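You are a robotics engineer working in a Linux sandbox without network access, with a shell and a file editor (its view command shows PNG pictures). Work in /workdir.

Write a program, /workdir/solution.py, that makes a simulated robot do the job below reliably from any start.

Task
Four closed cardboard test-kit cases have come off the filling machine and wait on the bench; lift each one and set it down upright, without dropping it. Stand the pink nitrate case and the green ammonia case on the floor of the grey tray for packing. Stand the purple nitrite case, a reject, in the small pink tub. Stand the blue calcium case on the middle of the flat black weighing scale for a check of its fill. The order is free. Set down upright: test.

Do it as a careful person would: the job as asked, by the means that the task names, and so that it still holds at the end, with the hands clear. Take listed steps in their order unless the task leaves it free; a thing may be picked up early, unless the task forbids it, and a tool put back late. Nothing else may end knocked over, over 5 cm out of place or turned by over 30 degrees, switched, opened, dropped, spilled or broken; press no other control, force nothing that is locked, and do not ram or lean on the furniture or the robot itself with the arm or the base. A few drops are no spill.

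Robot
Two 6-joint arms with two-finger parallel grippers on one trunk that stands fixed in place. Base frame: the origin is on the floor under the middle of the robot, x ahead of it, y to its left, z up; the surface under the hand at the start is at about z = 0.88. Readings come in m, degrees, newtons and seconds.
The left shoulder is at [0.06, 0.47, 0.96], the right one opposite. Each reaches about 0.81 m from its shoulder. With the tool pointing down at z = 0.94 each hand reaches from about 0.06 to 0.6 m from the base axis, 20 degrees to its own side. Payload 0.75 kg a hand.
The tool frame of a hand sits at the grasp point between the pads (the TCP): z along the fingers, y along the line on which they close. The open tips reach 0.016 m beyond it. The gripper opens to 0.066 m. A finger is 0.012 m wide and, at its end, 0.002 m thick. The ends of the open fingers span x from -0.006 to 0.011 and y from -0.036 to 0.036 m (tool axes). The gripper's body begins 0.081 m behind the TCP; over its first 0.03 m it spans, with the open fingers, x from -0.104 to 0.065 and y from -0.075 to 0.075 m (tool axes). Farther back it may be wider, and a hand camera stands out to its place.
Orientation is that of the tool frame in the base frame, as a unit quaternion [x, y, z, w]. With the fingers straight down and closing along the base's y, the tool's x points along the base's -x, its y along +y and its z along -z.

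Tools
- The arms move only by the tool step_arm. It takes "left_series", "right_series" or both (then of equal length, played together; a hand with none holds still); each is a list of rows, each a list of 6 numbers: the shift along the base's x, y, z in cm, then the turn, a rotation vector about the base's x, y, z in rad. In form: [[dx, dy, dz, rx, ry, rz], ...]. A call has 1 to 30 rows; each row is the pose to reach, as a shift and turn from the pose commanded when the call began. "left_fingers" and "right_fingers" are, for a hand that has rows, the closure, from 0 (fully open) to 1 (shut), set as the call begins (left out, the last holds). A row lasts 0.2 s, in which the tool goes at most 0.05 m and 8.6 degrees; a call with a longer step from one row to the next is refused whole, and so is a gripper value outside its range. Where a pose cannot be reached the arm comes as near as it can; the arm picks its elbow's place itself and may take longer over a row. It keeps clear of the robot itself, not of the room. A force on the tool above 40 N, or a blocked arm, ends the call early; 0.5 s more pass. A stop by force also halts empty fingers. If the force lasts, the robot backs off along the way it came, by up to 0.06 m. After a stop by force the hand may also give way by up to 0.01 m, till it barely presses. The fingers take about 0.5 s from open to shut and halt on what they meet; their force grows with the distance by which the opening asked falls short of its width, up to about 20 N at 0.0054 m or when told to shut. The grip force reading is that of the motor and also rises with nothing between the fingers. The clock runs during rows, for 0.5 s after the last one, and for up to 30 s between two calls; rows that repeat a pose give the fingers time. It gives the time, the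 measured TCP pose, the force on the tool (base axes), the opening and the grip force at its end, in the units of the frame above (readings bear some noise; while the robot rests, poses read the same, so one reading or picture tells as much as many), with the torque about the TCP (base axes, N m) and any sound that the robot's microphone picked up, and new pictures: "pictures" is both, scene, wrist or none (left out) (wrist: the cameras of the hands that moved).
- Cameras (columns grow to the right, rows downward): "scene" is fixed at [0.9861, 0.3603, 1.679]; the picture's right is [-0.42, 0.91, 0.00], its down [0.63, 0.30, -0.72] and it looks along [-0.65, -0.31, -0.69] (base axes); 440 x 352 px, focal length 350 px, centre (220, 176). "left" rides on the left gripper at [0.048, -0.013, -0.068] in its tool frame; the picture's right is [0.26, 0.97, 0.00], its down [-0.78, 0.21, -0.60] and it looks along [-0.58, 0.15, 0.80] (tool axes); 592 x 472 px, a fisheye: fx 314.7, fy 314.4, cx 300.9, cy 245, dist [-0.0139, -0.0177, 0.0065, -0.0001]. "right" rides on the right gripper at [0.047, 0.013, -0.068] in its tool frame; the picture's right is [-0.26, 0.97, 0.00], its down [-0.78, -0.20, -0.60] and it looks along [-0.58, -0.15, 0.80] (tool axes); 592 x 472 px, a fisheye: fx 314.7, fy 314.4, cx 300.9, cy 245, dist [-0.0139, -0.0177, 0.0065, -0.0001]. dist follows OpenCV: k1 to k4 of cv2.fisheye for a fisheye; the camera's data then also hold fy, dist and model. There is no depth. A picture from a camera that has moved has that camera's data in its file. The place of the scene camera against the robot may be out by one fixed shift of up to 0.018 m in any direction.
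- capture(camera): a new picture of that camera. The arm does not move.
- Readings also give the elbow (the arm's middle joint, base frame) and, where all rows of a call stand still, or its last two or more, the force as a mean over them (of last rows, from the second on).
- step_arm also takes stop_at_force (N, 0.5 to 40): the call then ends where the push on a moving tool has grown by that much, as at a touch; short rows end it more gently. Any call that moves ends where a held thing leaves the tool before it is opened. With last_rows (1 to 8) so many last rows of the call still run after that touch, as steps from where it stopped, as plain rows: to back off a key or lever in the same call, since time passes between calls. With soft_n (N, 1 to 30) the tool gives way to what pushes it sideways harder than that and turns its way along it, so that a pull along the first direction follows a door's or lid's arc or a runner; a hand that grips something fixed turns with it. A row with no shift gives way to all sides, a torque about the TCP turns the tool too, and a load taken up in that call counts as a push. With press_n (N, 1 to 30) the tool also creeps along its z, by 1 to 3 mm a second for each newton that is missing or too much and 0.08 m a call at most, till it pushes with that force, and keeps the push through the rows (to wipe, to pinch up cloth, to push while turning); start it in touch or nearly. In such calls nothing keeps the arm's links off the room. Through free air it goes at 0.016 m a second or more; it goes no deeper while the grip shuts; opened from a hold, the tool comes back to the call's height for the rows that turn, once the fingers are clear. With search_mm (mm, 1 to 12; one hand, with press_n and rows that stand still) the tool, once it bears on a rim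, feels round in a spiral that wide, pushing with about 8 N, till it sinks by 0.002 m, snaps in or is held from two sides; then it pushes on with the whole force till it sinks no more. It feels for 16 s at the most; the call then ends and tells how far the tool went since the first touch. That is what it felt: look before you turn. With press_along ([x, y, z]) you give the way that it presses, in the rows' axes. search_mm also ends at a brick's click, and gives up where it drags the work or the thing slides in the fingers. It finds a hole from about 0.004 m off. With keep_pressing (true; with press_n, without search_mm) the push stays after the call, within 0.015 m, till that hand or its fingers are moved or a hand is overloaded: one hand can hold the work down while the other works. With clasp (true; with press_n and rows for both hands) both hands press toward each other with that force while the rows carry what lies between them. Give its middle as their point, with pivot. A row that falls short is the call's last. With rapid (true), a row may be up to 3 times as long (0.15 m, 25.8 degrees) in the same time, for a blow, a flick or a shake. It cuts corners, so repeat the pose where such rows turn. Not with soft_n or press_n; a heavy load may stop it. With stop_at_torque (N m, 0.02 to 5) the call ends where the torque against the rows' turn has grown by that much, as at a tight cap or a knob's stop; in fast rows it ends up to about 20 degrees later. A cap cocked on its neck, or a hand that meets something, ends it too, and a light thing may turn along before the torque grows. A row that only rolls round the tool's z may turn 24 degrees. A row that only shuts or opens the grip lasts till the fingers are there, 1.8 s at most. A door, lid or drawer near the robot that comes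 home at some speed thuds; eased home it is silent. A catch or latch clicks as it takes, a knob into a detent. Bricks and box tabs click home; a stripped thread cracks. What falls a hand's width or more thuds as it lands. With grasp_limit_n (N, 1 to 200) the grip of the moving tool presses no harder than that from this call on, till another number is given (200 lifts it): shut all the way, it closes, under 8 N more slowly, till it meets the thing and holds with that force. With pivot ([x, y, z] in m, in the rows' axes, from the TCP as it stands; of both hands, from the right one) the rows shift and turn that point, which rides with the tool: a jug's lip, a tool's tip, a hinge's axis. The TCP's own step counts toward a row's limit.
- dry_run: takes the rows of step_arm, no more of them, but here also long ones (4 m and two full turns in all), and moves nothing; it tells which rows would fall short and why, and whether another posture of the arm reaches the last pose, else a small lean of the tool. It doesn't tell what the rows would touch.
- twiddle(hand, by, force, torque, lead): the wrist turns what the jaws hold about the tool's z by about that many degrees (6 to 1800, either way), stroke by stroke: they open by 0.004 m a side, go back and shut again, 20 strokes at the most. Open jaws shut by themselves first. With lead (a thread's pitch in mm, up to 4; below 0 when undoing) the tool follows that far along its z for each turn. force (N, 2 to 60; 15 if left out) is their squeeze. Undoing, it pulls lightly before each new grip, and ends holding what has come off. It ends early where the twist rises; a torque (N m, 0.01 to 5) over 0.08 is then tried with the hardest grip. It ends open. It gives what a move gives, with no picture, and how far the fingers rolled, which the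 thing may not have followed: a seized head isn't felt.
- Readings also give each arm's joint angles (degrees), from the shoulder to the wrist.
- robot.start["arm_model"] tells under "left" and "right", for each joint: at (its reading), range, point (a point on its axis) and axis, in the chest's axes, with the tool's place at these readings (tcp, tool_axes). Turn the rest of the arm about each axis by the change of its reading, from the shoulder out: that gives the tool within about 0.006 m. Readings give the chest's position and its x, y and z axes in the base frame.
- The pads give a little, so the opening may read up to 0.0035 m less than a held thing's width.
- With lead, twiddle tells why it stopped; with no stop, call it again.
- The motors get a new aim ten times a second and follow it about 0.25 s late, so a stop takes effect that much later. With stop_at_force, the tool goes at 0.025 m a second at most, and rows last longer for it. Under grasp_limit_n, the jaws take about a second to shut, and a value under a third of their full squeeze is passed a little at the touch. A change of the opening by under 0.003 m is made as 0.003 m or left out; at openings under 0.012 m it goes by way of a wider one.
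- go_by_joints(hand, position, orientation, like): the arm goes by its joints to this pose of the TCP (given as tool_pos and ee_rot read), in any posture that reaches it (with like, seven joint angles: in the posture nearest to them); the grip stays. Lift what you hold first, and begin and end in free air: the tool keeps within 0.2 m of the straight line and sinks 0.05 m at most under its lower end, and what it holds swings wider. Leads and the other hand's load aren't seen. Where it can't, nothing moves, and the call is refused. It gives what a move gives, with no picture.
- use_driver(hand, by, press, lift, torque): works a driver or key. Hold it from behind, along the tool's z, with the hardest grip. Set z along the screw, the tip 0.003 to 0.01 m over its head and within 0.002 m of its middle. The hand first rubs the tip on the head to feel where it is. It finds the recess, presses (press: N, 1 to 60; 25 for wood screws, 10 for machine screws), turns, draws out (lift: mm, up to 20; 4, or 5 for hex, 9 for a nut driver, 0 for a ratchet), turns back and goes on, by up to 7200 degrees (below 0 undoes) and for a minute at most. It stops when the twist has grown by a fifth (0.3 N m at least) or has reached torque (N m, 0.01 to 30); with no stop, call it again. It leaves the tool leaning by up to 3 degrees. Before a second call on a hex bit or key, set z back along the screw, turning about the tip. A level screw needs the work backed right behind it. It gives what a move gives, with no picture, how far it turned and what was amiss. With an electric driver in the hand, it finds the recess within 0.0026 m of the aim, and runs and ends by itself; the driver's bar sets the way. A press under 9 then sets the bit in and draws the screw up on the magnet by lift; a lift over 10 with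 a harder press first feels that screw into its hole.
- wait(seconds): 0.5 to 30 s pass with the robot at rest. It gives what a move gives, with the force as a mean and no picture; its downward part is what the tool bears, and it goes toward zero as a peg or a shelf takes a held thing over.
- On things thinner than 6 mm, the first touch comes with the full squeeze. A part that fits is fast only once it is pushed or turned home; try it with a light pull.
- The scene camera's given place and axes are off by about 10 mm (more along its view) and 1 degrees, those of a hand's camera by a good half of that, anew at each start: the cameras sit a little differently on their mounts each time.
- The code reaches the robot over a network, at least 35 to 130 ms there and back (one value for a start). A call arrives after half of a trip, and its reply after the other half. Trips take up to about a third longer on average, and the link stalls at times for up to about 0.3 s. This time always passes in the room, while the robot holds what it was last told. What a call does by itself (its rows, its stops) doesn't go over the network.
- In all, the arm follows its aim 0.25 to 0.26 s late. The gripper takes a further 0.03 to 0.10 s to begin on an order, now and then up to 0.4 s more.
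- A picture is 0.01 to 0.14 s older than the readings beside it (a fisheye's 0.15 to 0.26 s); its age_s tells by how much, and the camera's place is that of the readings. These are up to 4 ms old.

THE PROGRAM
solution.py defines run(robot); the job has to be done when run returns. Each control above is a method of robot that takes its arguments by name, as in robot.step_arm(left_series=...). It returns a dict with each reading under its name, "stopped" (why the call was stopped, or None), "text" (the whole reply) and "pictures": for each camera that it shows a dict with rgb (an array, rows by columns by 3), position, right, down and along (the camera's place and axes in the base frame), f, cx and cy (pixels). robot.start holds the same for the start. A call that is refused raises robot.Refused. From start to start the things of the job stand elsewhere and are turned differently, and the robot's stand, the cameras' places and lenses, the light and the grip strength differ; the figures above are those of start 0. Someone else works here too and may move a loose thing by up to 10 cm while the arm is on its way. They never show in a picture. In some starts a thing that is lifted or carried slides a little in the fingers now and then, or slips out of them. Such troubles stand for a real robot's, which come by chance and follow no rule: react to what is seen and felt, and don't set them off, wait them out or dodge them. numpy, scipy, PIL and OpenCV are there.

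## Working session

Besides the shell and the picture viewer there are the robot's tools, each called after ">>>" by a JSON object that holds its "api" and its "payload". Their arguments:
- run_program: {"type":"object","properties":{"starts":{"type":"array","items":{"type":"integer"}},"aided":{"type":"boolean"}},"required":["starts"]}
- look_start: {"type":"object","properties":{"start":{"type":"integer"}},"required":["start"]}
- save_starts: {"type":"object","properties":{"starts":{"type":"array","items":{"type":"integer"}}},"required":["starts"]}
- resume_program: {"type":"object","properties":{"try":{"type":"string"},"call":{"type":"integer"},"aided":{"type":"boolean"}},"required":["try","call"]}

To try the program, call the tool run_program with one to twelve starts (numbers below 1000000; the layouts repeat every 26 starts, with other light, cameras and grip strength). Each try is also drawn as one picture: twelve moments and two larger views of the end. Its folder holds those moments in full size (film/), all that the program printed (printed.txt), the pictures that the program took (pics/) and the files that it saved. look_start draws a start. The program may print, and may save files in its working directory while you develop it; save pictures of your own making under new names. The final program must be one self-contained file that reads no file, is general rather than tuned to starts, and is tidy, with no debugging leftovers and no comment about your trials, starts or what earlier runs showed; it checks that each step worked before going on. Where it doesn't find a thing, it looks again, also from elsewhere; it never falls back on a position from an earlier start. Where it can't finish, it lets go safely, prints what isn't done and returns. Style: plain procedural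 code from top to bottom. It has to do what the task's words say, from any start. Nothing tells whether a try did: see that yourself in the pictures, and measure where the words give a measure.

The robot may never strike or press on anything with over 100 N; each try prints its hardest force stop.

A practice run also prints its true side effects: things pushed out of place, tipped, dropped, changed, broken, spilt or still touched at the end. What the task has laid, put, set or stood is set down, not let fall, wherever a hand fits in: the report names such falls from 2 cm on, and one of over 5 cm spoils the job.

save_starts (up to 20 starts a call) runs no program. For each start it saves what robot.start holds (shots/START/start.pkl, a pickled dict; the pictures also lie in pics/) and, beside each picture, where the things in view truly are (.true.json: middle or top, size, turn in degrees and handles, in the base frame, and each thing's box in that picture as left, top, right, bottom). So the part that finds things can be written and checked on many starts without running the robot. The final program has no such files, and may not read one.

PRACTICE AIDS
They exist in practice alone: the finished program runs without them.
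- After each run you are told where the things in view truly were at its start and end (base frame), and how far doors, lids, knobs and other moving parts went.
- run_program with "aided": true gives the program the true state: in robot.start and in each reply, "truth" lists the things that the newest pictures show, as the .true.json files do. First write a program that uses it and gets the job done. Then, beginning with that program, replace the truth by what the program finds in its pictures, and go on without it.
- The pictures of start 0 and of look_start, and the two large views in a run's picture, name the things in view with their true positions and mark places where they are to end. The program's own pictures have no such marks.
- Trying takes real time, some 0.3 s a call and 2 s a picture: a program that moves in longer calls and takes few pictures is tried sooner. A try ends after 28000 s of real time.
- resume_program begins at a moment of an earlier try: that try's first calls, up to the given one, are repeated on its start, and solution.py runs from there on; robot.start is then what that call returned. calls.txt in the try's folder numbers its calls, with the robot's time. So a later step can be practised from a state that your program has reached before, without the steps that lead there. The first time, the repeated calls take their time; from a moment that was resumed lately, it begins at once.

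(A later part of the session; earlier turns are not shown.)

View /workdir/tmp/sheet.png

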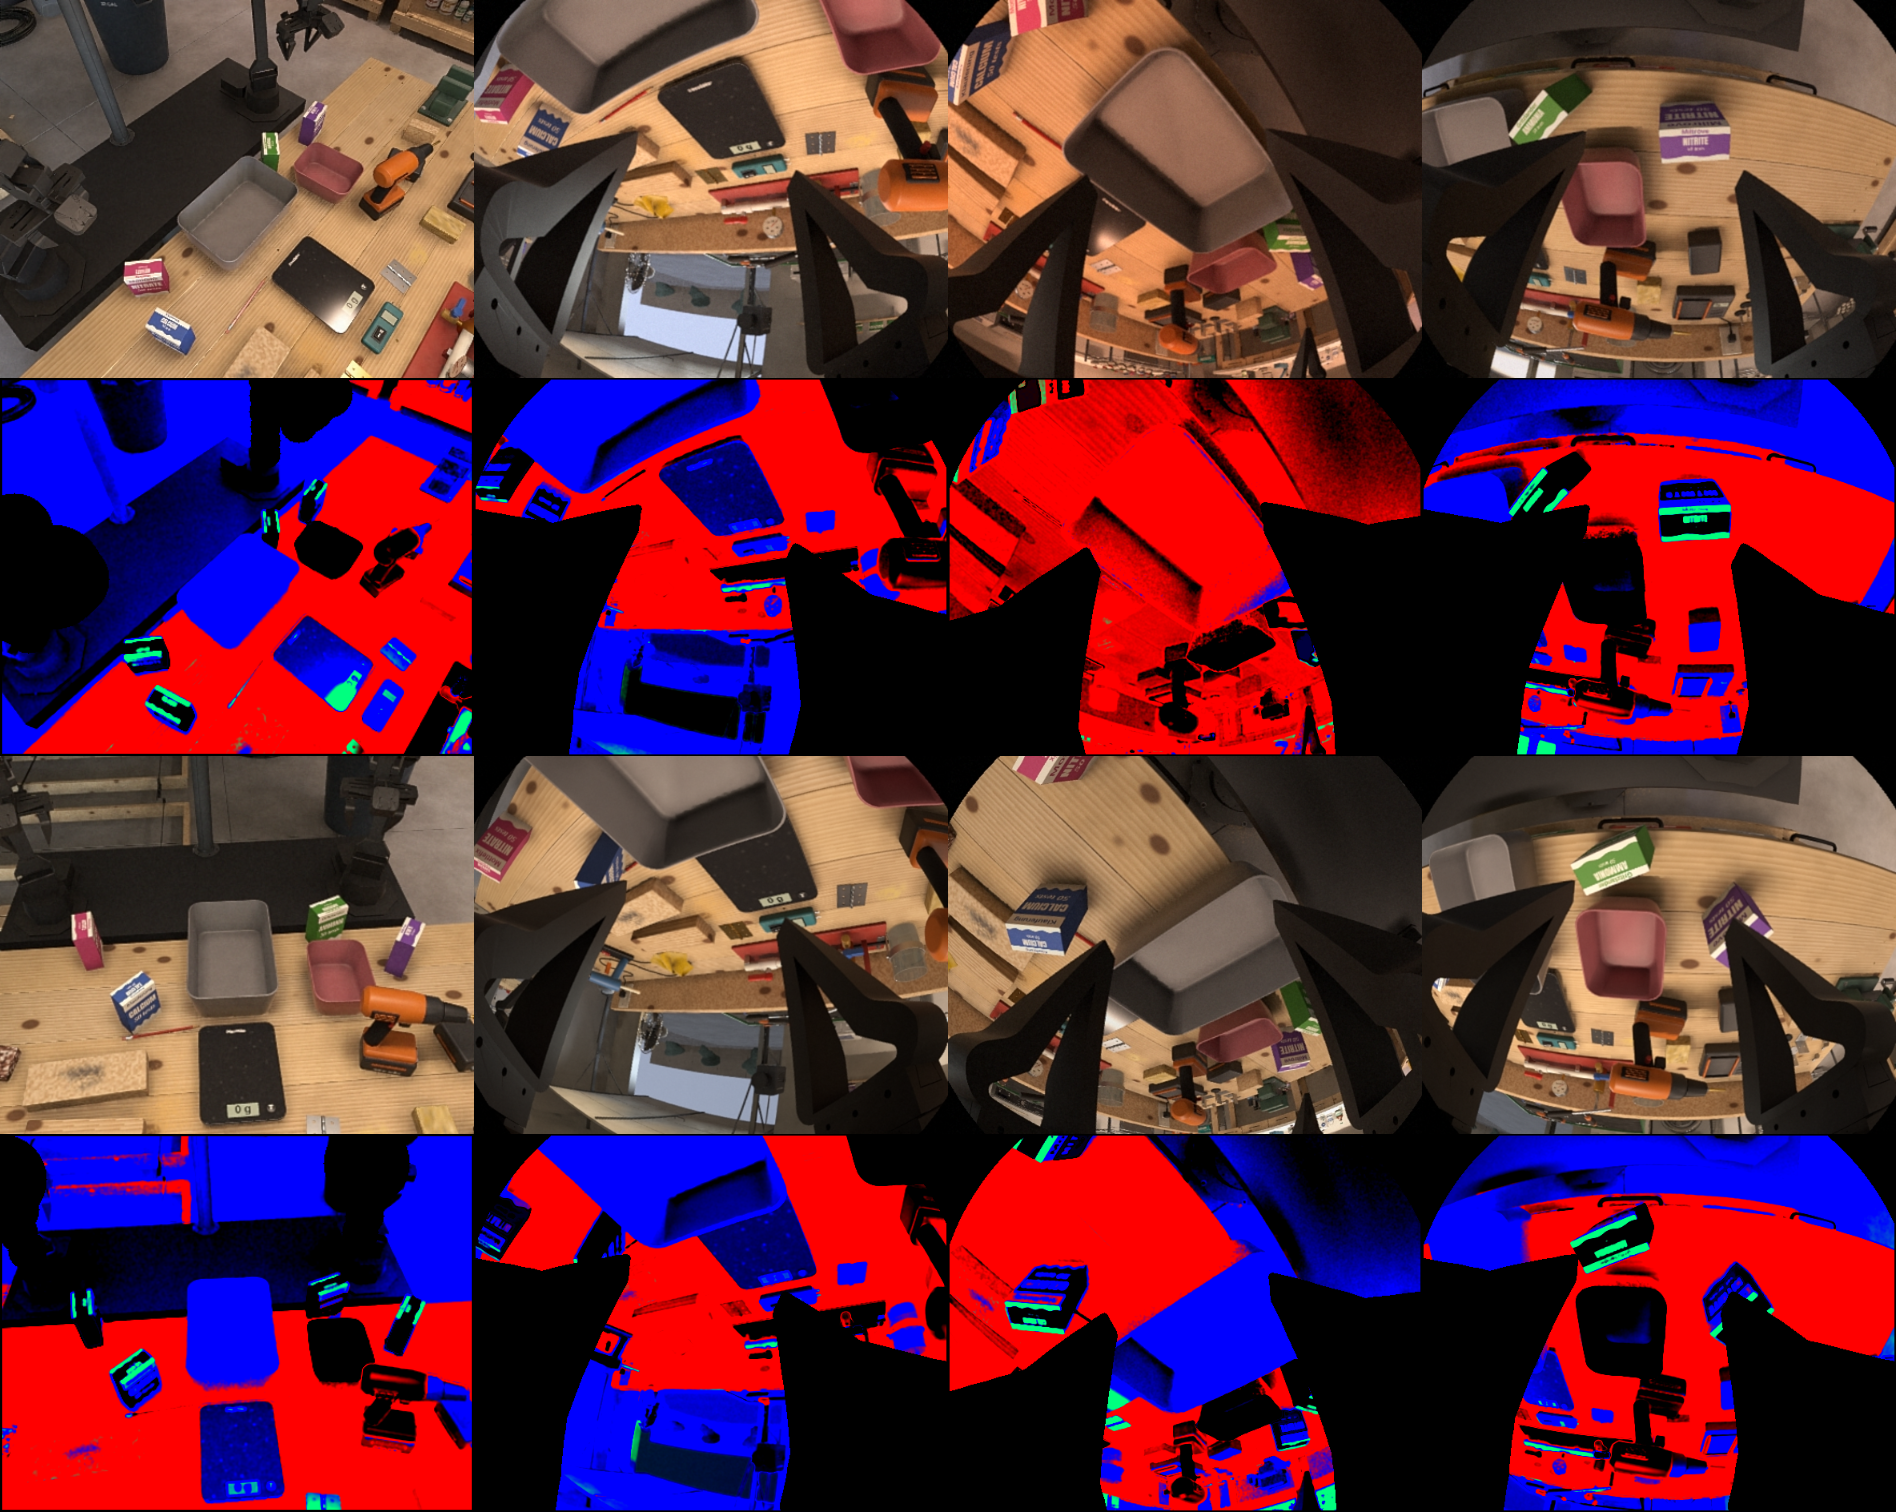

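```bash
cd /workdir; wc -l src/*.py dev/*.py; cat src/00_head.py src/10_see.py
```

```text
   109 src/00_head.py
   333 src/10_see.py
   245 src/20_arm.py
   225 src/30_world.py
   175 src/40_plan.py
   223 src/50_act.py
    29 dev/base.py
    32 dev/c1.py
    20 dev/cam.py
    22 dev/e1.py
     7 dev/e2.py
   107 dev/e3.py
    69 dev/fingerfit.py
     9 dev/g1.py
    17 dev/g2.py
    26 dev/l1.py
    13 dev/l10.py
    24 dev/l2.py
    27 dev/l3.py
    18 dev/l4.py
    10 dev/l5.py
    13 dev/l6.py
    13 dev/l7.py
    11 dev/l8.py
    12 dev/l9.py
    32 dev/lib.py
    18 dev/p1.py
    31 dev/p2.py
    12 dev/p3.py
    30 dev/rec.py
    22 dev/s1.py
    30 dev/show.py
    23 dev/sum.py
    19 dev/t1.py
    26 dev/t2.py
    11 dev/t3.py
     5 dev/t4.py
    39 dev/t5.py
  2087 total
"""Stand four test-kit cases in the tray, in the tub and on the scale.

Lengths are in metres and angles in radians; places are in the base frame.
"""
from copy import copy
from types import SimpleNamespace

import cv2
import numpy as np
from scipy.optimize import least_squares
from scipy.spatial.transform import Rotation

BENCH = 0.88
BENCH_X, BENCH_Y = (0.21, 0.82), (-0.64, 0.64)
DEG = np.pi / 180
UP = np.array([0.0, 0.0, 1.0])

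CASES = ("nitrate", "ammonia", "nitrite", "calcium")
GOALS = {"nitrate": "tray", "ammonia": "tray", "nitrite": "tub", "calcium": "scale"}
CONTAINERS = ("tray", "tub")
FLOORS = {"tray": BENCH + 0.003, "tub": BENCH + 0.003, "scale": BENCH + 0.018}
CASE_SIZE = np.array([0.085, 0.045, 0.12])

# Length, width, height, corner radius, and how far the foot is drawn in.
SHAPES = {name: (*CASE_SIZE, 0.0, 0.0) for name in CASES}
SHAPES.update(tray=(0.30, 0.20, 0.10, 0.035, 0.012), tub=(0.18, 0.14, 0.08, 0.03, 0.01),
              scale=(0.22, 0.17, 0.018, 0.012, 0.0), drill=(0.10, 0.042, 0.042, 0.0, 0.0))
DRILL_HEAD = BENCH + 0.18
DRILL_BOUNDS = (0.22, 0.085, 0.235, 0.03, 0.0)
PAN_OFFSET = 0.018

# Hue and its spread in degrees, and least strength, in the plane of log(R/G), log(B/G).
COLOURS = {"nitrate": (29, 14, 0.28), "nitrite": (64, 19, 0.22), "calcium": (120, 30, 0.24),
           "ammonia": (-124, 28, 0.28), "tub": (-5, 19, 0.27), "drill": (-55, 16, 0.68)}

# Outline of an open finger as the hand camera sees it, in the tool frame.
FINGER_OUTLINE = np.array([[0.0167, 0.049, -0.02], [0.0098, 0.033, 0.016],
                           [-0.0004, 0.033, 0.016], [-0.0196, 0.0377, -0.04]])
OPEN_WIDTH = 0.066


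# ---------------------------------------------------------------- geometry

def turn(vector):
    return Rotation.from_rotvec(vector).as_matrix()


def turn_of(matrix):
    return Rotation.from_matrix(matrix).as_rotvec()


def about_z(angle):
    c, s = np.cos(angle), np.sin(angle)
    return np.array([[c, -s, 0.0], [s, c, 0.0], [0.0, 0.0, 1.0]])


def wrap(angle, period=2 * np.pi):
    return (angle + period / 2) % period - period / 2


def length(vectors):
    return np.linalg.norm(vectors, axis=-1)


def ramp(value, low, high):
    return np.clip((value - low) / (high - low), 0, 1)


def make_thing(name, x, y, yaw, z=None):
    """A thing stands with the middle of its foot at pos and is turned by rot."""
    if z is None:
        z = DRILL_HEAD if name == "drill" else BENCH
    return SimpleNamespace(name=name, pos=np.array([x, y, z], float), rot=about_z(yaw), shape=SHAPES[name])


def yaw_of(thing):
    return np.arctan2(thing.rot[1, 0], thing.rot[0, 0])


def rim_of(shape, inset=0.0):
    """Corners of a shape's outline, counter-clockwise."""
    a, b, _, radius, _ = shape
    steps = np.linspace(0, np.pi / 2, 4) if radius else [0.0]
    corners = []
    for quarter, signs in enumerate(((1, 1), (-1, 1), (-1, -1), (1, -1))):
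        centre = (np.array([a, b]) / 2 - radius - inset) * signs
        corners += [centre + radius * np.array([np.cos(t + quarter * np.pi / 2), np.sin(t + quarter * np.pi / 2)])
                    for t in steps]
    return np.array(corners)


def beside(thing, points):
    """How far points lie outside a thing's outline (below zero within it), and how high above its foot."""
    a, b, height, radius, taper = thing.shape
    local = (points - thing.pos) @ thing.rot
    x, y = np.abs(local[..., 0]) - a / 2 + radius, np.abs(local[..., 1]) - b / 2 + radius
    side = np.hypot(np.maximum(x, 0), np.maximum(y, 0)) + np.minimum(np.maximum(x, y), 0) - radius
    return side + taper * ramp(local[..., 2], height, 0), local[..., 2]


def distance_to(thing, points):
    """Distance of points from a thing, or from a container's wall; below zero inside."""
    side, level = beside(thing, points)
    if thing.name in CONTAINERS:
        side = np.abs(side + 0.002) - 0.002
    over = level - thing.shape[2]
    return np.hypot(np.maximum(side, 0), np.maximum(over, 0)) + np.minimum(np.maximum(side, over), 0)


# ---------------------------------------------------------------- pictures

def to_pixels(picture, points):
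    """Pixels of points that are given in the camera's own axes."""
    x, y, z = np.moveaxis(points, -1, 0)
    if "dist" in picture:
        radius = np.hypot(x, y) + 1e-12
        angle = np.arctan2(radius, z)
        scale = angle * np.polyval([*picture["dist"][::-1], 1], np.minimum(angle, 1.3) ** 2) / radius
    else:
        scale = 1 / np.maximum(z, 1e-3)
    return np.stack([picture["cx"] + picture["f"] * scale * x,
                     picture["cy"] + picture.get("fy", picture["f"]) * scale * y], -1)


def project(view, points):
    return to_pixels(view.picture, (points - view.pos) @ view.rot)


def sample(image, pixels):
    """Values of an image at pixels; zero outside it."""
    grid = pixels.reshape(-1, pixels.shape[-2], 2).astype(np.float32)
    values = cv2.remap(image, grid[..., 0], grid[..., 1], cv2.INTER_LINEAR)
    return values.reshape(pixels.shape[:-1] + image.shape[2:])


def camera_axes(picture):
    u, _, v = np.linalg.svd(np.array([picture["right"], picture["down"], picture["along"]]).T)
    return u @ v


def colour_maps(rgb, usable):
    """How much each pixel looks like each thing, balanced on the colour of the wood."""
    smooth = cv2.GaussianBlur(rgb.astype(np.float32), (0, 0), 0.8) + 6
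    a, b = np.log(smooth[..., 0] / smooth[..., 1]), np.log(smooth[..., 2] / smooth[..., 1])
    light = smooth.mean(2)
    wood = (usable > 0) & (light > 110) & (np.abs(a - 0.22) < 0.16) & (np.abs(b + 0.42) < 0.18)
    if wood.sum() > 2000:
        wood_a, wood_b, wood_light = np.median(a[wood]), np.median(b[wood]), np.median(light[wood])
    else:
        wood_a, wood_b, wood_light = 0.24, -0.38, 160.0
    a, b, light = a - (wood_a - 0.13), b - (wood_b + 0.27), light / wood_light
    strength, hue = np.hypot(a, b), np.arctan2(b, a) / DEG
    maps = {name: ramp(strength, 0.75 * least, 1.25 * least) * ramp(np.abs(wrap(hue - middle, 360)), spread + 4, spread - 4)
            for name, (middle, spread, least) in COLOURS.items()}
    coloured = np.minimum(sum(maps.values()), 1)
    warmth = 0.43 * a - 0.9 * b
    plain = ramp(warmth, 0.23, 0.15) * (1 - coloured)
    maps["wood"] = (1 - coloured - plain) * ramp(light, 0.2, 0.35)
    maps["white"] = plain * ramp(light, 1.0, 1.2)
    maps["tray"] = plain * ramp(light, 0.2, 0.35) - maps["white"] * 0.5
    maps["scale"] = (1 - coloured) * np.maximum(ramp(light, 0.5, 0.35), 0.3 * plain)
    maps["shade"] = np.sqrt(smooth / wood_light)
    return {name: image.astype(np.float32) for name, image in maps.items()}


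def finger_points(width=OPEN_WIDTH):
    """Points along the outlines of both fingers, the outline's direction there, and the finger's side."""
    points, ways, sides = [], [], []
    corners = FINGER_OUTLINE - [0, (OPEN_WIDTH - width) / 2, 0]
    for side in (-1, 1):
        for start, end, count in zip(corners, corners[1:], (14, 4, 14)):
            points.append(np.linspace(start, end, count + 2)[1:-1] * [1, side, 1])
            ways += [(end - start) * [1, side, 1] / length(end - start)] * count
            sides += [side] * count
    return np.vstack(points), np.array(ways), np.array(sides)


def fit_mount(pictures, mount):
    """Where the camera truly sits on the hand, from the open fingers in several of its pictures."""
    red = np.percentile([picture["rgb"][..., 0] for picture in pictures], 75, axis=0)
    red = cv2.GaussianBlur(red.astype(np.float32), (0, 0), 1.0)
    points, ways, sides = finger_points()

    def outline(shift, twist):
        rot = turn(twist) @ mount.rot
        pixels = to_pixels(pictures[0], (points - mount.pos - shift) @ rot)
        along = to_pixels(pictures[0], (points + 1e-4 * ways - mount.pos - shift) @ rot) - pixels
        return pixels, along[..., ::-1] * [-1, 1] * (sides / length(along))[..., None]

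    shifts = np.stack(np.meshgrid(np.arange(-15, 16, 1.5), np.arange(-12, 13, 1.5), np.arange(-18, 19, 3.0)), -1).reshape(-1, 3) / 1000
    pixels, normals = outline(shifts[:, None], np.zeros(3))
    contrast = np.clip(sample(red, pixels + 5 * normals) - sample(red, pixels - 5 * normals), -30, 70)
    error = np.r_[shifts[(contrast @ np.where(points[:, 2] > 0.015, 3, 1)).argmax()], 0, 0, 0]
    for reach in (10, 5, 3):
        pixels, normals = outline(error[:3], error[3:])
        strip = pixels[:, None] + np.arange(-reach, reach + 0.1, 0.25)[:, None] * normals[:, None]
        rise = sample(red, strip + normals[:, None]) - sample(red, strip - normals[:, None])
        target, weight = strip[np.arange(len(strip)), rise.argmax(1)], ramp(rise.max(1), 0, 15)
        error = least_squares(lambda e: np.r_[weight * ((outline(e[:3], e[3:])[0] - target) * normals).sum(1), e[:3] / 0.003, e[3:] / 0.005],
                              error, loss="soft_l1", x_scale=1e-3).x
    return SimpleNamespace(pos=mount.pos + error[:3], rot=turn(error[3:]) @ mount.rot)


def usable_pixels(picture, mount=None, width=OPEN_WIDTH):
    """The part of a picture that shows the room: not the border, the lens's rim or the fingers."""
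    rows, columns = picture["rgb"].shape[:2]
    usable = np.zeros((rows, columns), np.uint8)
    usable[2:-2, 2:-2] = 1
    if mount is not None:
        v, u = np.indices(usable.shape)
        usable[np.hypot(u - picture["cx"], v - picture["cy"]) > 318] = 0
        corners = np.vstack([[0.04, 0.066, -0.056], [0.028, 0.060, -0.038], FINGER_OUTLINE,
                             [-0.034, 0.039, -0.055], [-0.03, 0.035, -0.085], [0.04, 0.07, -0.085]])
        corners = corners - [0, (OPEN_WIDTH - width) / 2, 0]
        outline = np.linspace(corners, np.roll(corners, -1, 0), 8, axis=1).reshape(-1, 3)
        for side in (-1, 1):
            pixels = to_pixels(picture, (outline * [1, side, 1] - mount.pos) @ mount.rot).astype(np.int32)
            cv2.fillPoly(usable, [pixels], 0)
            cv2.polylines(usable, [pixels], True, 0, 7)
    return usable.astype(np.float32)


def make_view(picture, usable, lever=(0.0, 0.0, 0.0)):
    """A picture ready for measuring; lever is the point, in the camera's axes, about which its pose errs."""
    return SimpleNamespace(picture=picture, usable=usable, lever=np.array(lever), maps=colour_maps(picture["rgb"], usable))


def aim(view, pos, rot, doubt):
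    """Set a view's expected pose; doubt is its uncertainty in metres and radians."""
    view.pos, view.rot, view.doubt, view.expected = pos, rot, doubt, (pos + rot @ view.lever, rot)


def likeness(view, name):
    return view.maps[name] + 0.8 * view.maps["white"] if name in CASES else view.maps[name]


# ---------------------------------------------------------------- finding things

def silhouette(view, thing):
    """A mask of the pixels that a thing covers."""
    mask = np.zeros(view.usable.shape, np.uint8)
    pixels = project(view, edges_of(thing, view)[0])
    cv2.fillConvexPoly(mask, cv2.convexHull(np.clip(pixels, -2000, 2000).astype(np.int32)), 1)
    return mask


def evidence_for(view, name, distance):
    """Per pixel, how much it looks like the thing, and how much it speaks for (+) or against (-) it being there."""
    member = view.maps[name]
    if name in CASES:
        apart = cv2.distanceTransform(np.uint8(member < 0.7), cv2.DIST_L2, 3) * distance / view.picture["f"]
        member = member + 0.8 * view.maps["white"] * ramp(apart, 0.02, 0.012)
    return member * view.usable, (1.3 * member - 0.3 - 0.7 * view.maps["wood"]) * view.usable


def search(views, name, centre, span, z=None, screens=(), cell=0.004):
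    """The upright pose within span of centre whose silhouettes best cover the thing's colour and no more.

    A box's silhouette is its top plus the sides that face the camera, so the evidence is laid out on
    level slices through the box, and box filters sum it for all places at once.
    """
    margin = max(0.016, 2 * cell)
    a, b, height, _, taper = SHAPES[name]
    half = np.array([a - taper, b - taper]) / 2
    foot = make_thing(name, 0, 0, 0, z).pos[2]
    count = int((span + length(half) + 2 * margin) / cell)
    ticks = np.arange(-count, count + 1) * cell
    grid = np.stack(np.meshgrid(ticks, ticks, indexing="ij"), -1)
    layers = []
    for view in views:
        distance = length(view.pos - [*centre, foot + height / 2])
        member, evidence = evidence_for(view, name, distance)
        image = np.dstack([evidence + member, -member])
        for screen in screens:
            image[silhouette(view, screen) > 0] = 0
        image = cv2.GaussianBlur(image, (0, 0), 0.4 * cell * view.picture["f"] / distance)
        slices = []
        for level in foot + height * np.array([1.0, 0.9, 0.7, 0.5, 0.3, 0.1]):
            points = np.dstack([grid + centre, np.full(grid.shape[:2], level)])
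            slices.append(sample(image, project(view, points)) * distance / np.maximum(length(points - view.pos), 0.05)[..., None] ** 3)
        layers.append((view, np.float32(np.dstack([slices[0] * max(view.pos[2] - foot - height, 0) * cell, np.mean(slices[1:], 0) * height]))))
    best, found = -np.inf, None
    for yaw in np.arange(0, 180, 1500 * cell) * DEG:
        axes = about_z(yaw)[:2, :2]
        places = grid @ axes.T
        lookup = np.float32(places[..., ::-1] / cell + count)
        score = np.zeros(grid.shape[:2], np.float32)
        for view, layer in layers:
            layer = cv2.split(sample(layer, lookup))
            eye = np.float32((view.pos[:2] - centre) @ axes - grid)
            for top, walls, grow in ((layer[0], layer[2], 0.0), (layer[1], layer[3], margin)):
                steps = np.round((half + grow) / cell - 0.5).astype(int)
                score += cv2.boxFilter(top, -1, tuple(2 * steps[::-1] + 1), normalize=False)
                for axis, size in enumerate(((2 * steps[1] + 1, 1), (1, 2 * steps[0] + 1))):
                    line = cv2.boxFilter(walls, -1, size, normalize=False)
                    for side in (-1, 1):
                        score += np.maximum(side * eye[..., axis] - float(half[axis] + grow), 0) * np.roll(line, -side * steps[axis], axis)
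        x, y = np.moveaxis(places + centre, -1, 0)
        on_bench = (x > BENCH_X[0] + half[1] * (2.0 if name == "scale" else 0.5)) & (x < BENCH_X[1]) & (y > BENCH_Y[0]) & (y < BENCH_Y[1])
        score[~on_bench | (length(grid) > span)] = -np.inf
        peak = np.unravel_index(score.argmax(), score.shape)
        if found is None or score[peak] > best:
            best, found = score[peak], make_thing(name, x[peak], y[peak], yaw, foot)
    return found


def edges_of(thing, view):
    """Points on the edges that the camera sees, their direction, and whether each is on the silhouette."""
    height, taper = thing.shape[2], thing.shape[4]
    top, foot = rim_of(thing.shape), rim_of(thing.shape, taper)
    top, foot = np.c_[top, np.full(len(top), height)], np.c_[foot, np.zeros(len(foot))]
    next_top, next_foot = np.roll(top, -1, 0), np.roll(foot, -1, 0)
    eye = (view.pos - thing.pos) @ thing.rot
    seen = (np.cross(next_foot - foot, top - foot) * (eye - foot)).sum(1) > 0
    top_seen = eye[2] > height
    lines = []
    for i, (face, before) in enumerate(zip(seen, np.roll(seen, 1))):
        if face:
            lines += [(foot[i], next_foot[i], True), (next_top[i], top[i], not top_seen)]
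        elif top_seen:
            lines.append((top[i], next_top[i], True))
        if face != before:
            lines.append((top[i], foot[i], True) if face else (foot[i], top[i], True))
        elif face and thing.name in CASES:
            lines.append((foot[i], top[i], False))
    points, ways, outer = [], [], []
    for start, end, on_silhouette in lines:
        spacing = max(0.003, 7 * length((start + end) / 2 - eye) / view.picture["f"])
        count = max(1, round(length(end - start) / spacing))
        points.append(start + (end - start) * (np.arange(count)[:, None] + 0.5) / count)
        ways += [(end - start) / length(end - start)] * count
        outer += [on_silhouette] * count
    return np.vstack(points) @ thing.rot.T + thing.pos, np.array(ways) @ thing.rot.T, np.array(outer)


def hidden(view, points, others):
    """Which points lie behind other things, or behind the wall of a container that they are in."""
    way = view.pos - points
    sight = points[:, None] + way[:, None] * np.minimum(np.linspace(0.004, 0.3, 28) / length(way)[:, None], 1)[..., None]
    covered = np.zeros(len(points), bool)
    for other in others:
        side, level = beside(other, sight)
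        covered |= (np.diff(side < 0.002, axis=1) & (level[:, :-1] < other.shape[2]) & (level[:, 1:] > 0)).any(1)
    return covered


def find_edges(view, thing, others, reach):
    """Look across each expected edge, up to reach pixels, for where it shows in the picture."""
    points, ways, outer = edges_of(thing, view)
    pixels = project(view, points)
    along = project(view, points + 1e-4 * ways) - pixels
    normals = np.c_[-along[:, 1], along[:, 0]] / (length(along)[:, None] + 1e-12)
    keep = sample(view.usable, pixels[:, None] + normals[:, None] * np.array([-4, 0, 4])[:, None]).min(1) > 0.9
    keep &= ~hidden(view, points, others) & (outer | (reach <= 4 and thing.name != "scale"))
    if not keep.any():
        return None
    points, pixels, normals, outer = points[keep], pixels[keep], normals[keep], outer[keep]
    offsets = np.arange(-reach - 4, reach + 4.1, 0.5)
    strip = pixels[:, None] + offsets[:, None] * normals[:, None]
    member, shade, usable = (sample(image, strip) for image in (likeness(view, thing.name), view.maps["shade"], view.usable))
    total = np.cumsum(member, 1)
    leaving = (2 * total[:, 8:-8] - total[:, :-16] - total[:, 16:]) / 8
    step = length(shade[:, 10:-6] - shade[:, 6:-10])
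    quality = np.where(outer[:, None], np.maximum(leaving, -0.3), 0) + np.minimum(step, 0.6) * (2.0 if reach <= 4 else 0.7)
    quality *= (usable[:, :-16] > 0.9) & (usable[:, 16:] > 0.9)
    offsets = offsets[8:-8]
    pick = (quality * (1 - 0.3 * (offsets / reach) ** 2)).argmax(1)
    weight = ramp(quality[np.arange(len(pick)), pick], 0.08, 0.5)
    return SimpleNamespace(local=(points - thing.pos) @ thing.rot, target=pixels + offsets[pick, None] * normals,
                           normals=normals, weight=weight, offset=offsets[pick], outer=outer)


def motions_over(*ranges):
    """All combinations of values for three shifts and three turns."""
    return np.stack(np.meshgrid(*ranges), -1).reshape(-1, 6)


def register(view, things, motions, screens=(), gap=8):
    """Move a camera by whichever of these motions best puts the things' colours inside their outlines."""
    pivot = view.pos + view.rot @ view.lever
    turns = turn(motions[:, 3:])
    score = np.zeros(len(motions))
    for thing in things:
        points, ways, outer = edges_of(thing, view)
        keep = outer & ~hidden(view, points, [t for t in (*things, *screens) if t is not thing])
        if keep.any():
            pixels, further = (project(view, (at[keep] - pivot - motions[:, None, :3]) @ turns + pivot)
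                               for at in (points, points + 1e-4 * ways))
            normals = (further - pixels)[..., ::-1] * [-1, 1] / (length(further - pixels)[..., None] + 1e-12)
            image = cv2.GaussianBlur(np.dstack([likeness(view, thing.name), view.usable]), (0, 0), gap / 3)
            inside, outside = sample(image, pixels - gap * normals), sample(image, pixels + gap * normals)
            score += ((inside[..., 0] - outside[..., 0]) * inside[..., 1] * outside[..., 1]).sum(1)
    best = score.argmax()
    view.rot = turns[best] @ view.rot
    view.pos = pivot + motions[best, :3] - view.rot @ view.lever


def refine(views, things, loose, reaches, screens=()):
    """Shift the cameras, and the loose things, till the things' edges lie on those in the pictures.

    loose gives, by a thing's name, how far it may shift and turn (six numbers).
    """
    items = [*views, *things]
    doubts = np.array([np.repeat(v.doubt, 6 // len(v.doubt)) for v in views] + [loose.get(t.name, [0] * 6) for t in things]) + 1e-6
    priors = [v.expected for v in views] + [(t.pos, t.rot) for t in things]
    levers = [v.lever for v in views] + [np.zeros(3)] * len(things)
    for reach in reaches:
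        found = []
        for i, view in enumerate(views):
            for j, thing in enumerate(things, len(views)):
                others = [t for t in (*things, *screens) if t is not thing]
                edges = find_edges(view, thing, others, reach if "dist" in view.picture else max(3, reach // 3))
                if edges:
                    found.append((i, j, edges))
        for tolerance in (0.5 * reach, 0.3 * reach, 0.2 * reach + 0.3):
            pivots = [item.pos + item.rot @ lever for item, lever in zip(items, levers)]
            drift = np.array([[*(pivot - pos), *turn_of(item.rot @ rot.T)] for item, pivot, (pos, rot) in zip(items, pivots, priors)])
            matrix, vector = np.diag(doubts.ravel() ** -2), -(drift / doubts ** 2).ravel()
            for i, j, edges in found:
                view, thing = items[i], items[j]
                points = edges.local @ thing.rot.T + thing.pos
                pixels = project(view, points)
                miss = ((edges.target - pixels) * edges.normals).sum(1)
                slope = ((project(view, points + 1e-5 * np.eye(3)[:, None]) - pixels) * edges.normals).sum(2).T / 1e-5
                rows = np.c_[-slope, -np.cross(points - pivots[i], slope), slope, np.cross(points - thing.pos, slope)]
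                weight = edges.weight / (1 + (miss / tolerance) ** 2) ** 2 / (1.5 + 0.35 * reach) ** 2
                index = np.r_[6 * i:6 * i + 6, 6 * j:6 * j + 6]
                matrix[np.ix_(index, index)] += rows.T @ (rows * weight[:, None])
                vector[index] += rows.T @ (miss * weight)
            for item, pivot, lever, change in zip(items, pivots, levers, np.linalg.solve(matrix, vector).reshape(-1, 6)):
                item.rot = turn(change[3:]) @ item.rot
                item.pos = pivot + change[:3] - item.rot @ lever


def agreement(view, thing, others=()):
    """The share of a thing's visible edge points that show where they should, and how many there are."""
    edges = find_edges(view, thing, [t for t in others if t.name != thing.name], 4)
    if not edges:
        return 0.0, 0
    return float(np.mean(edges.weight * (np.abs(edges.offset) <= 2))), len(edges.weight)
```

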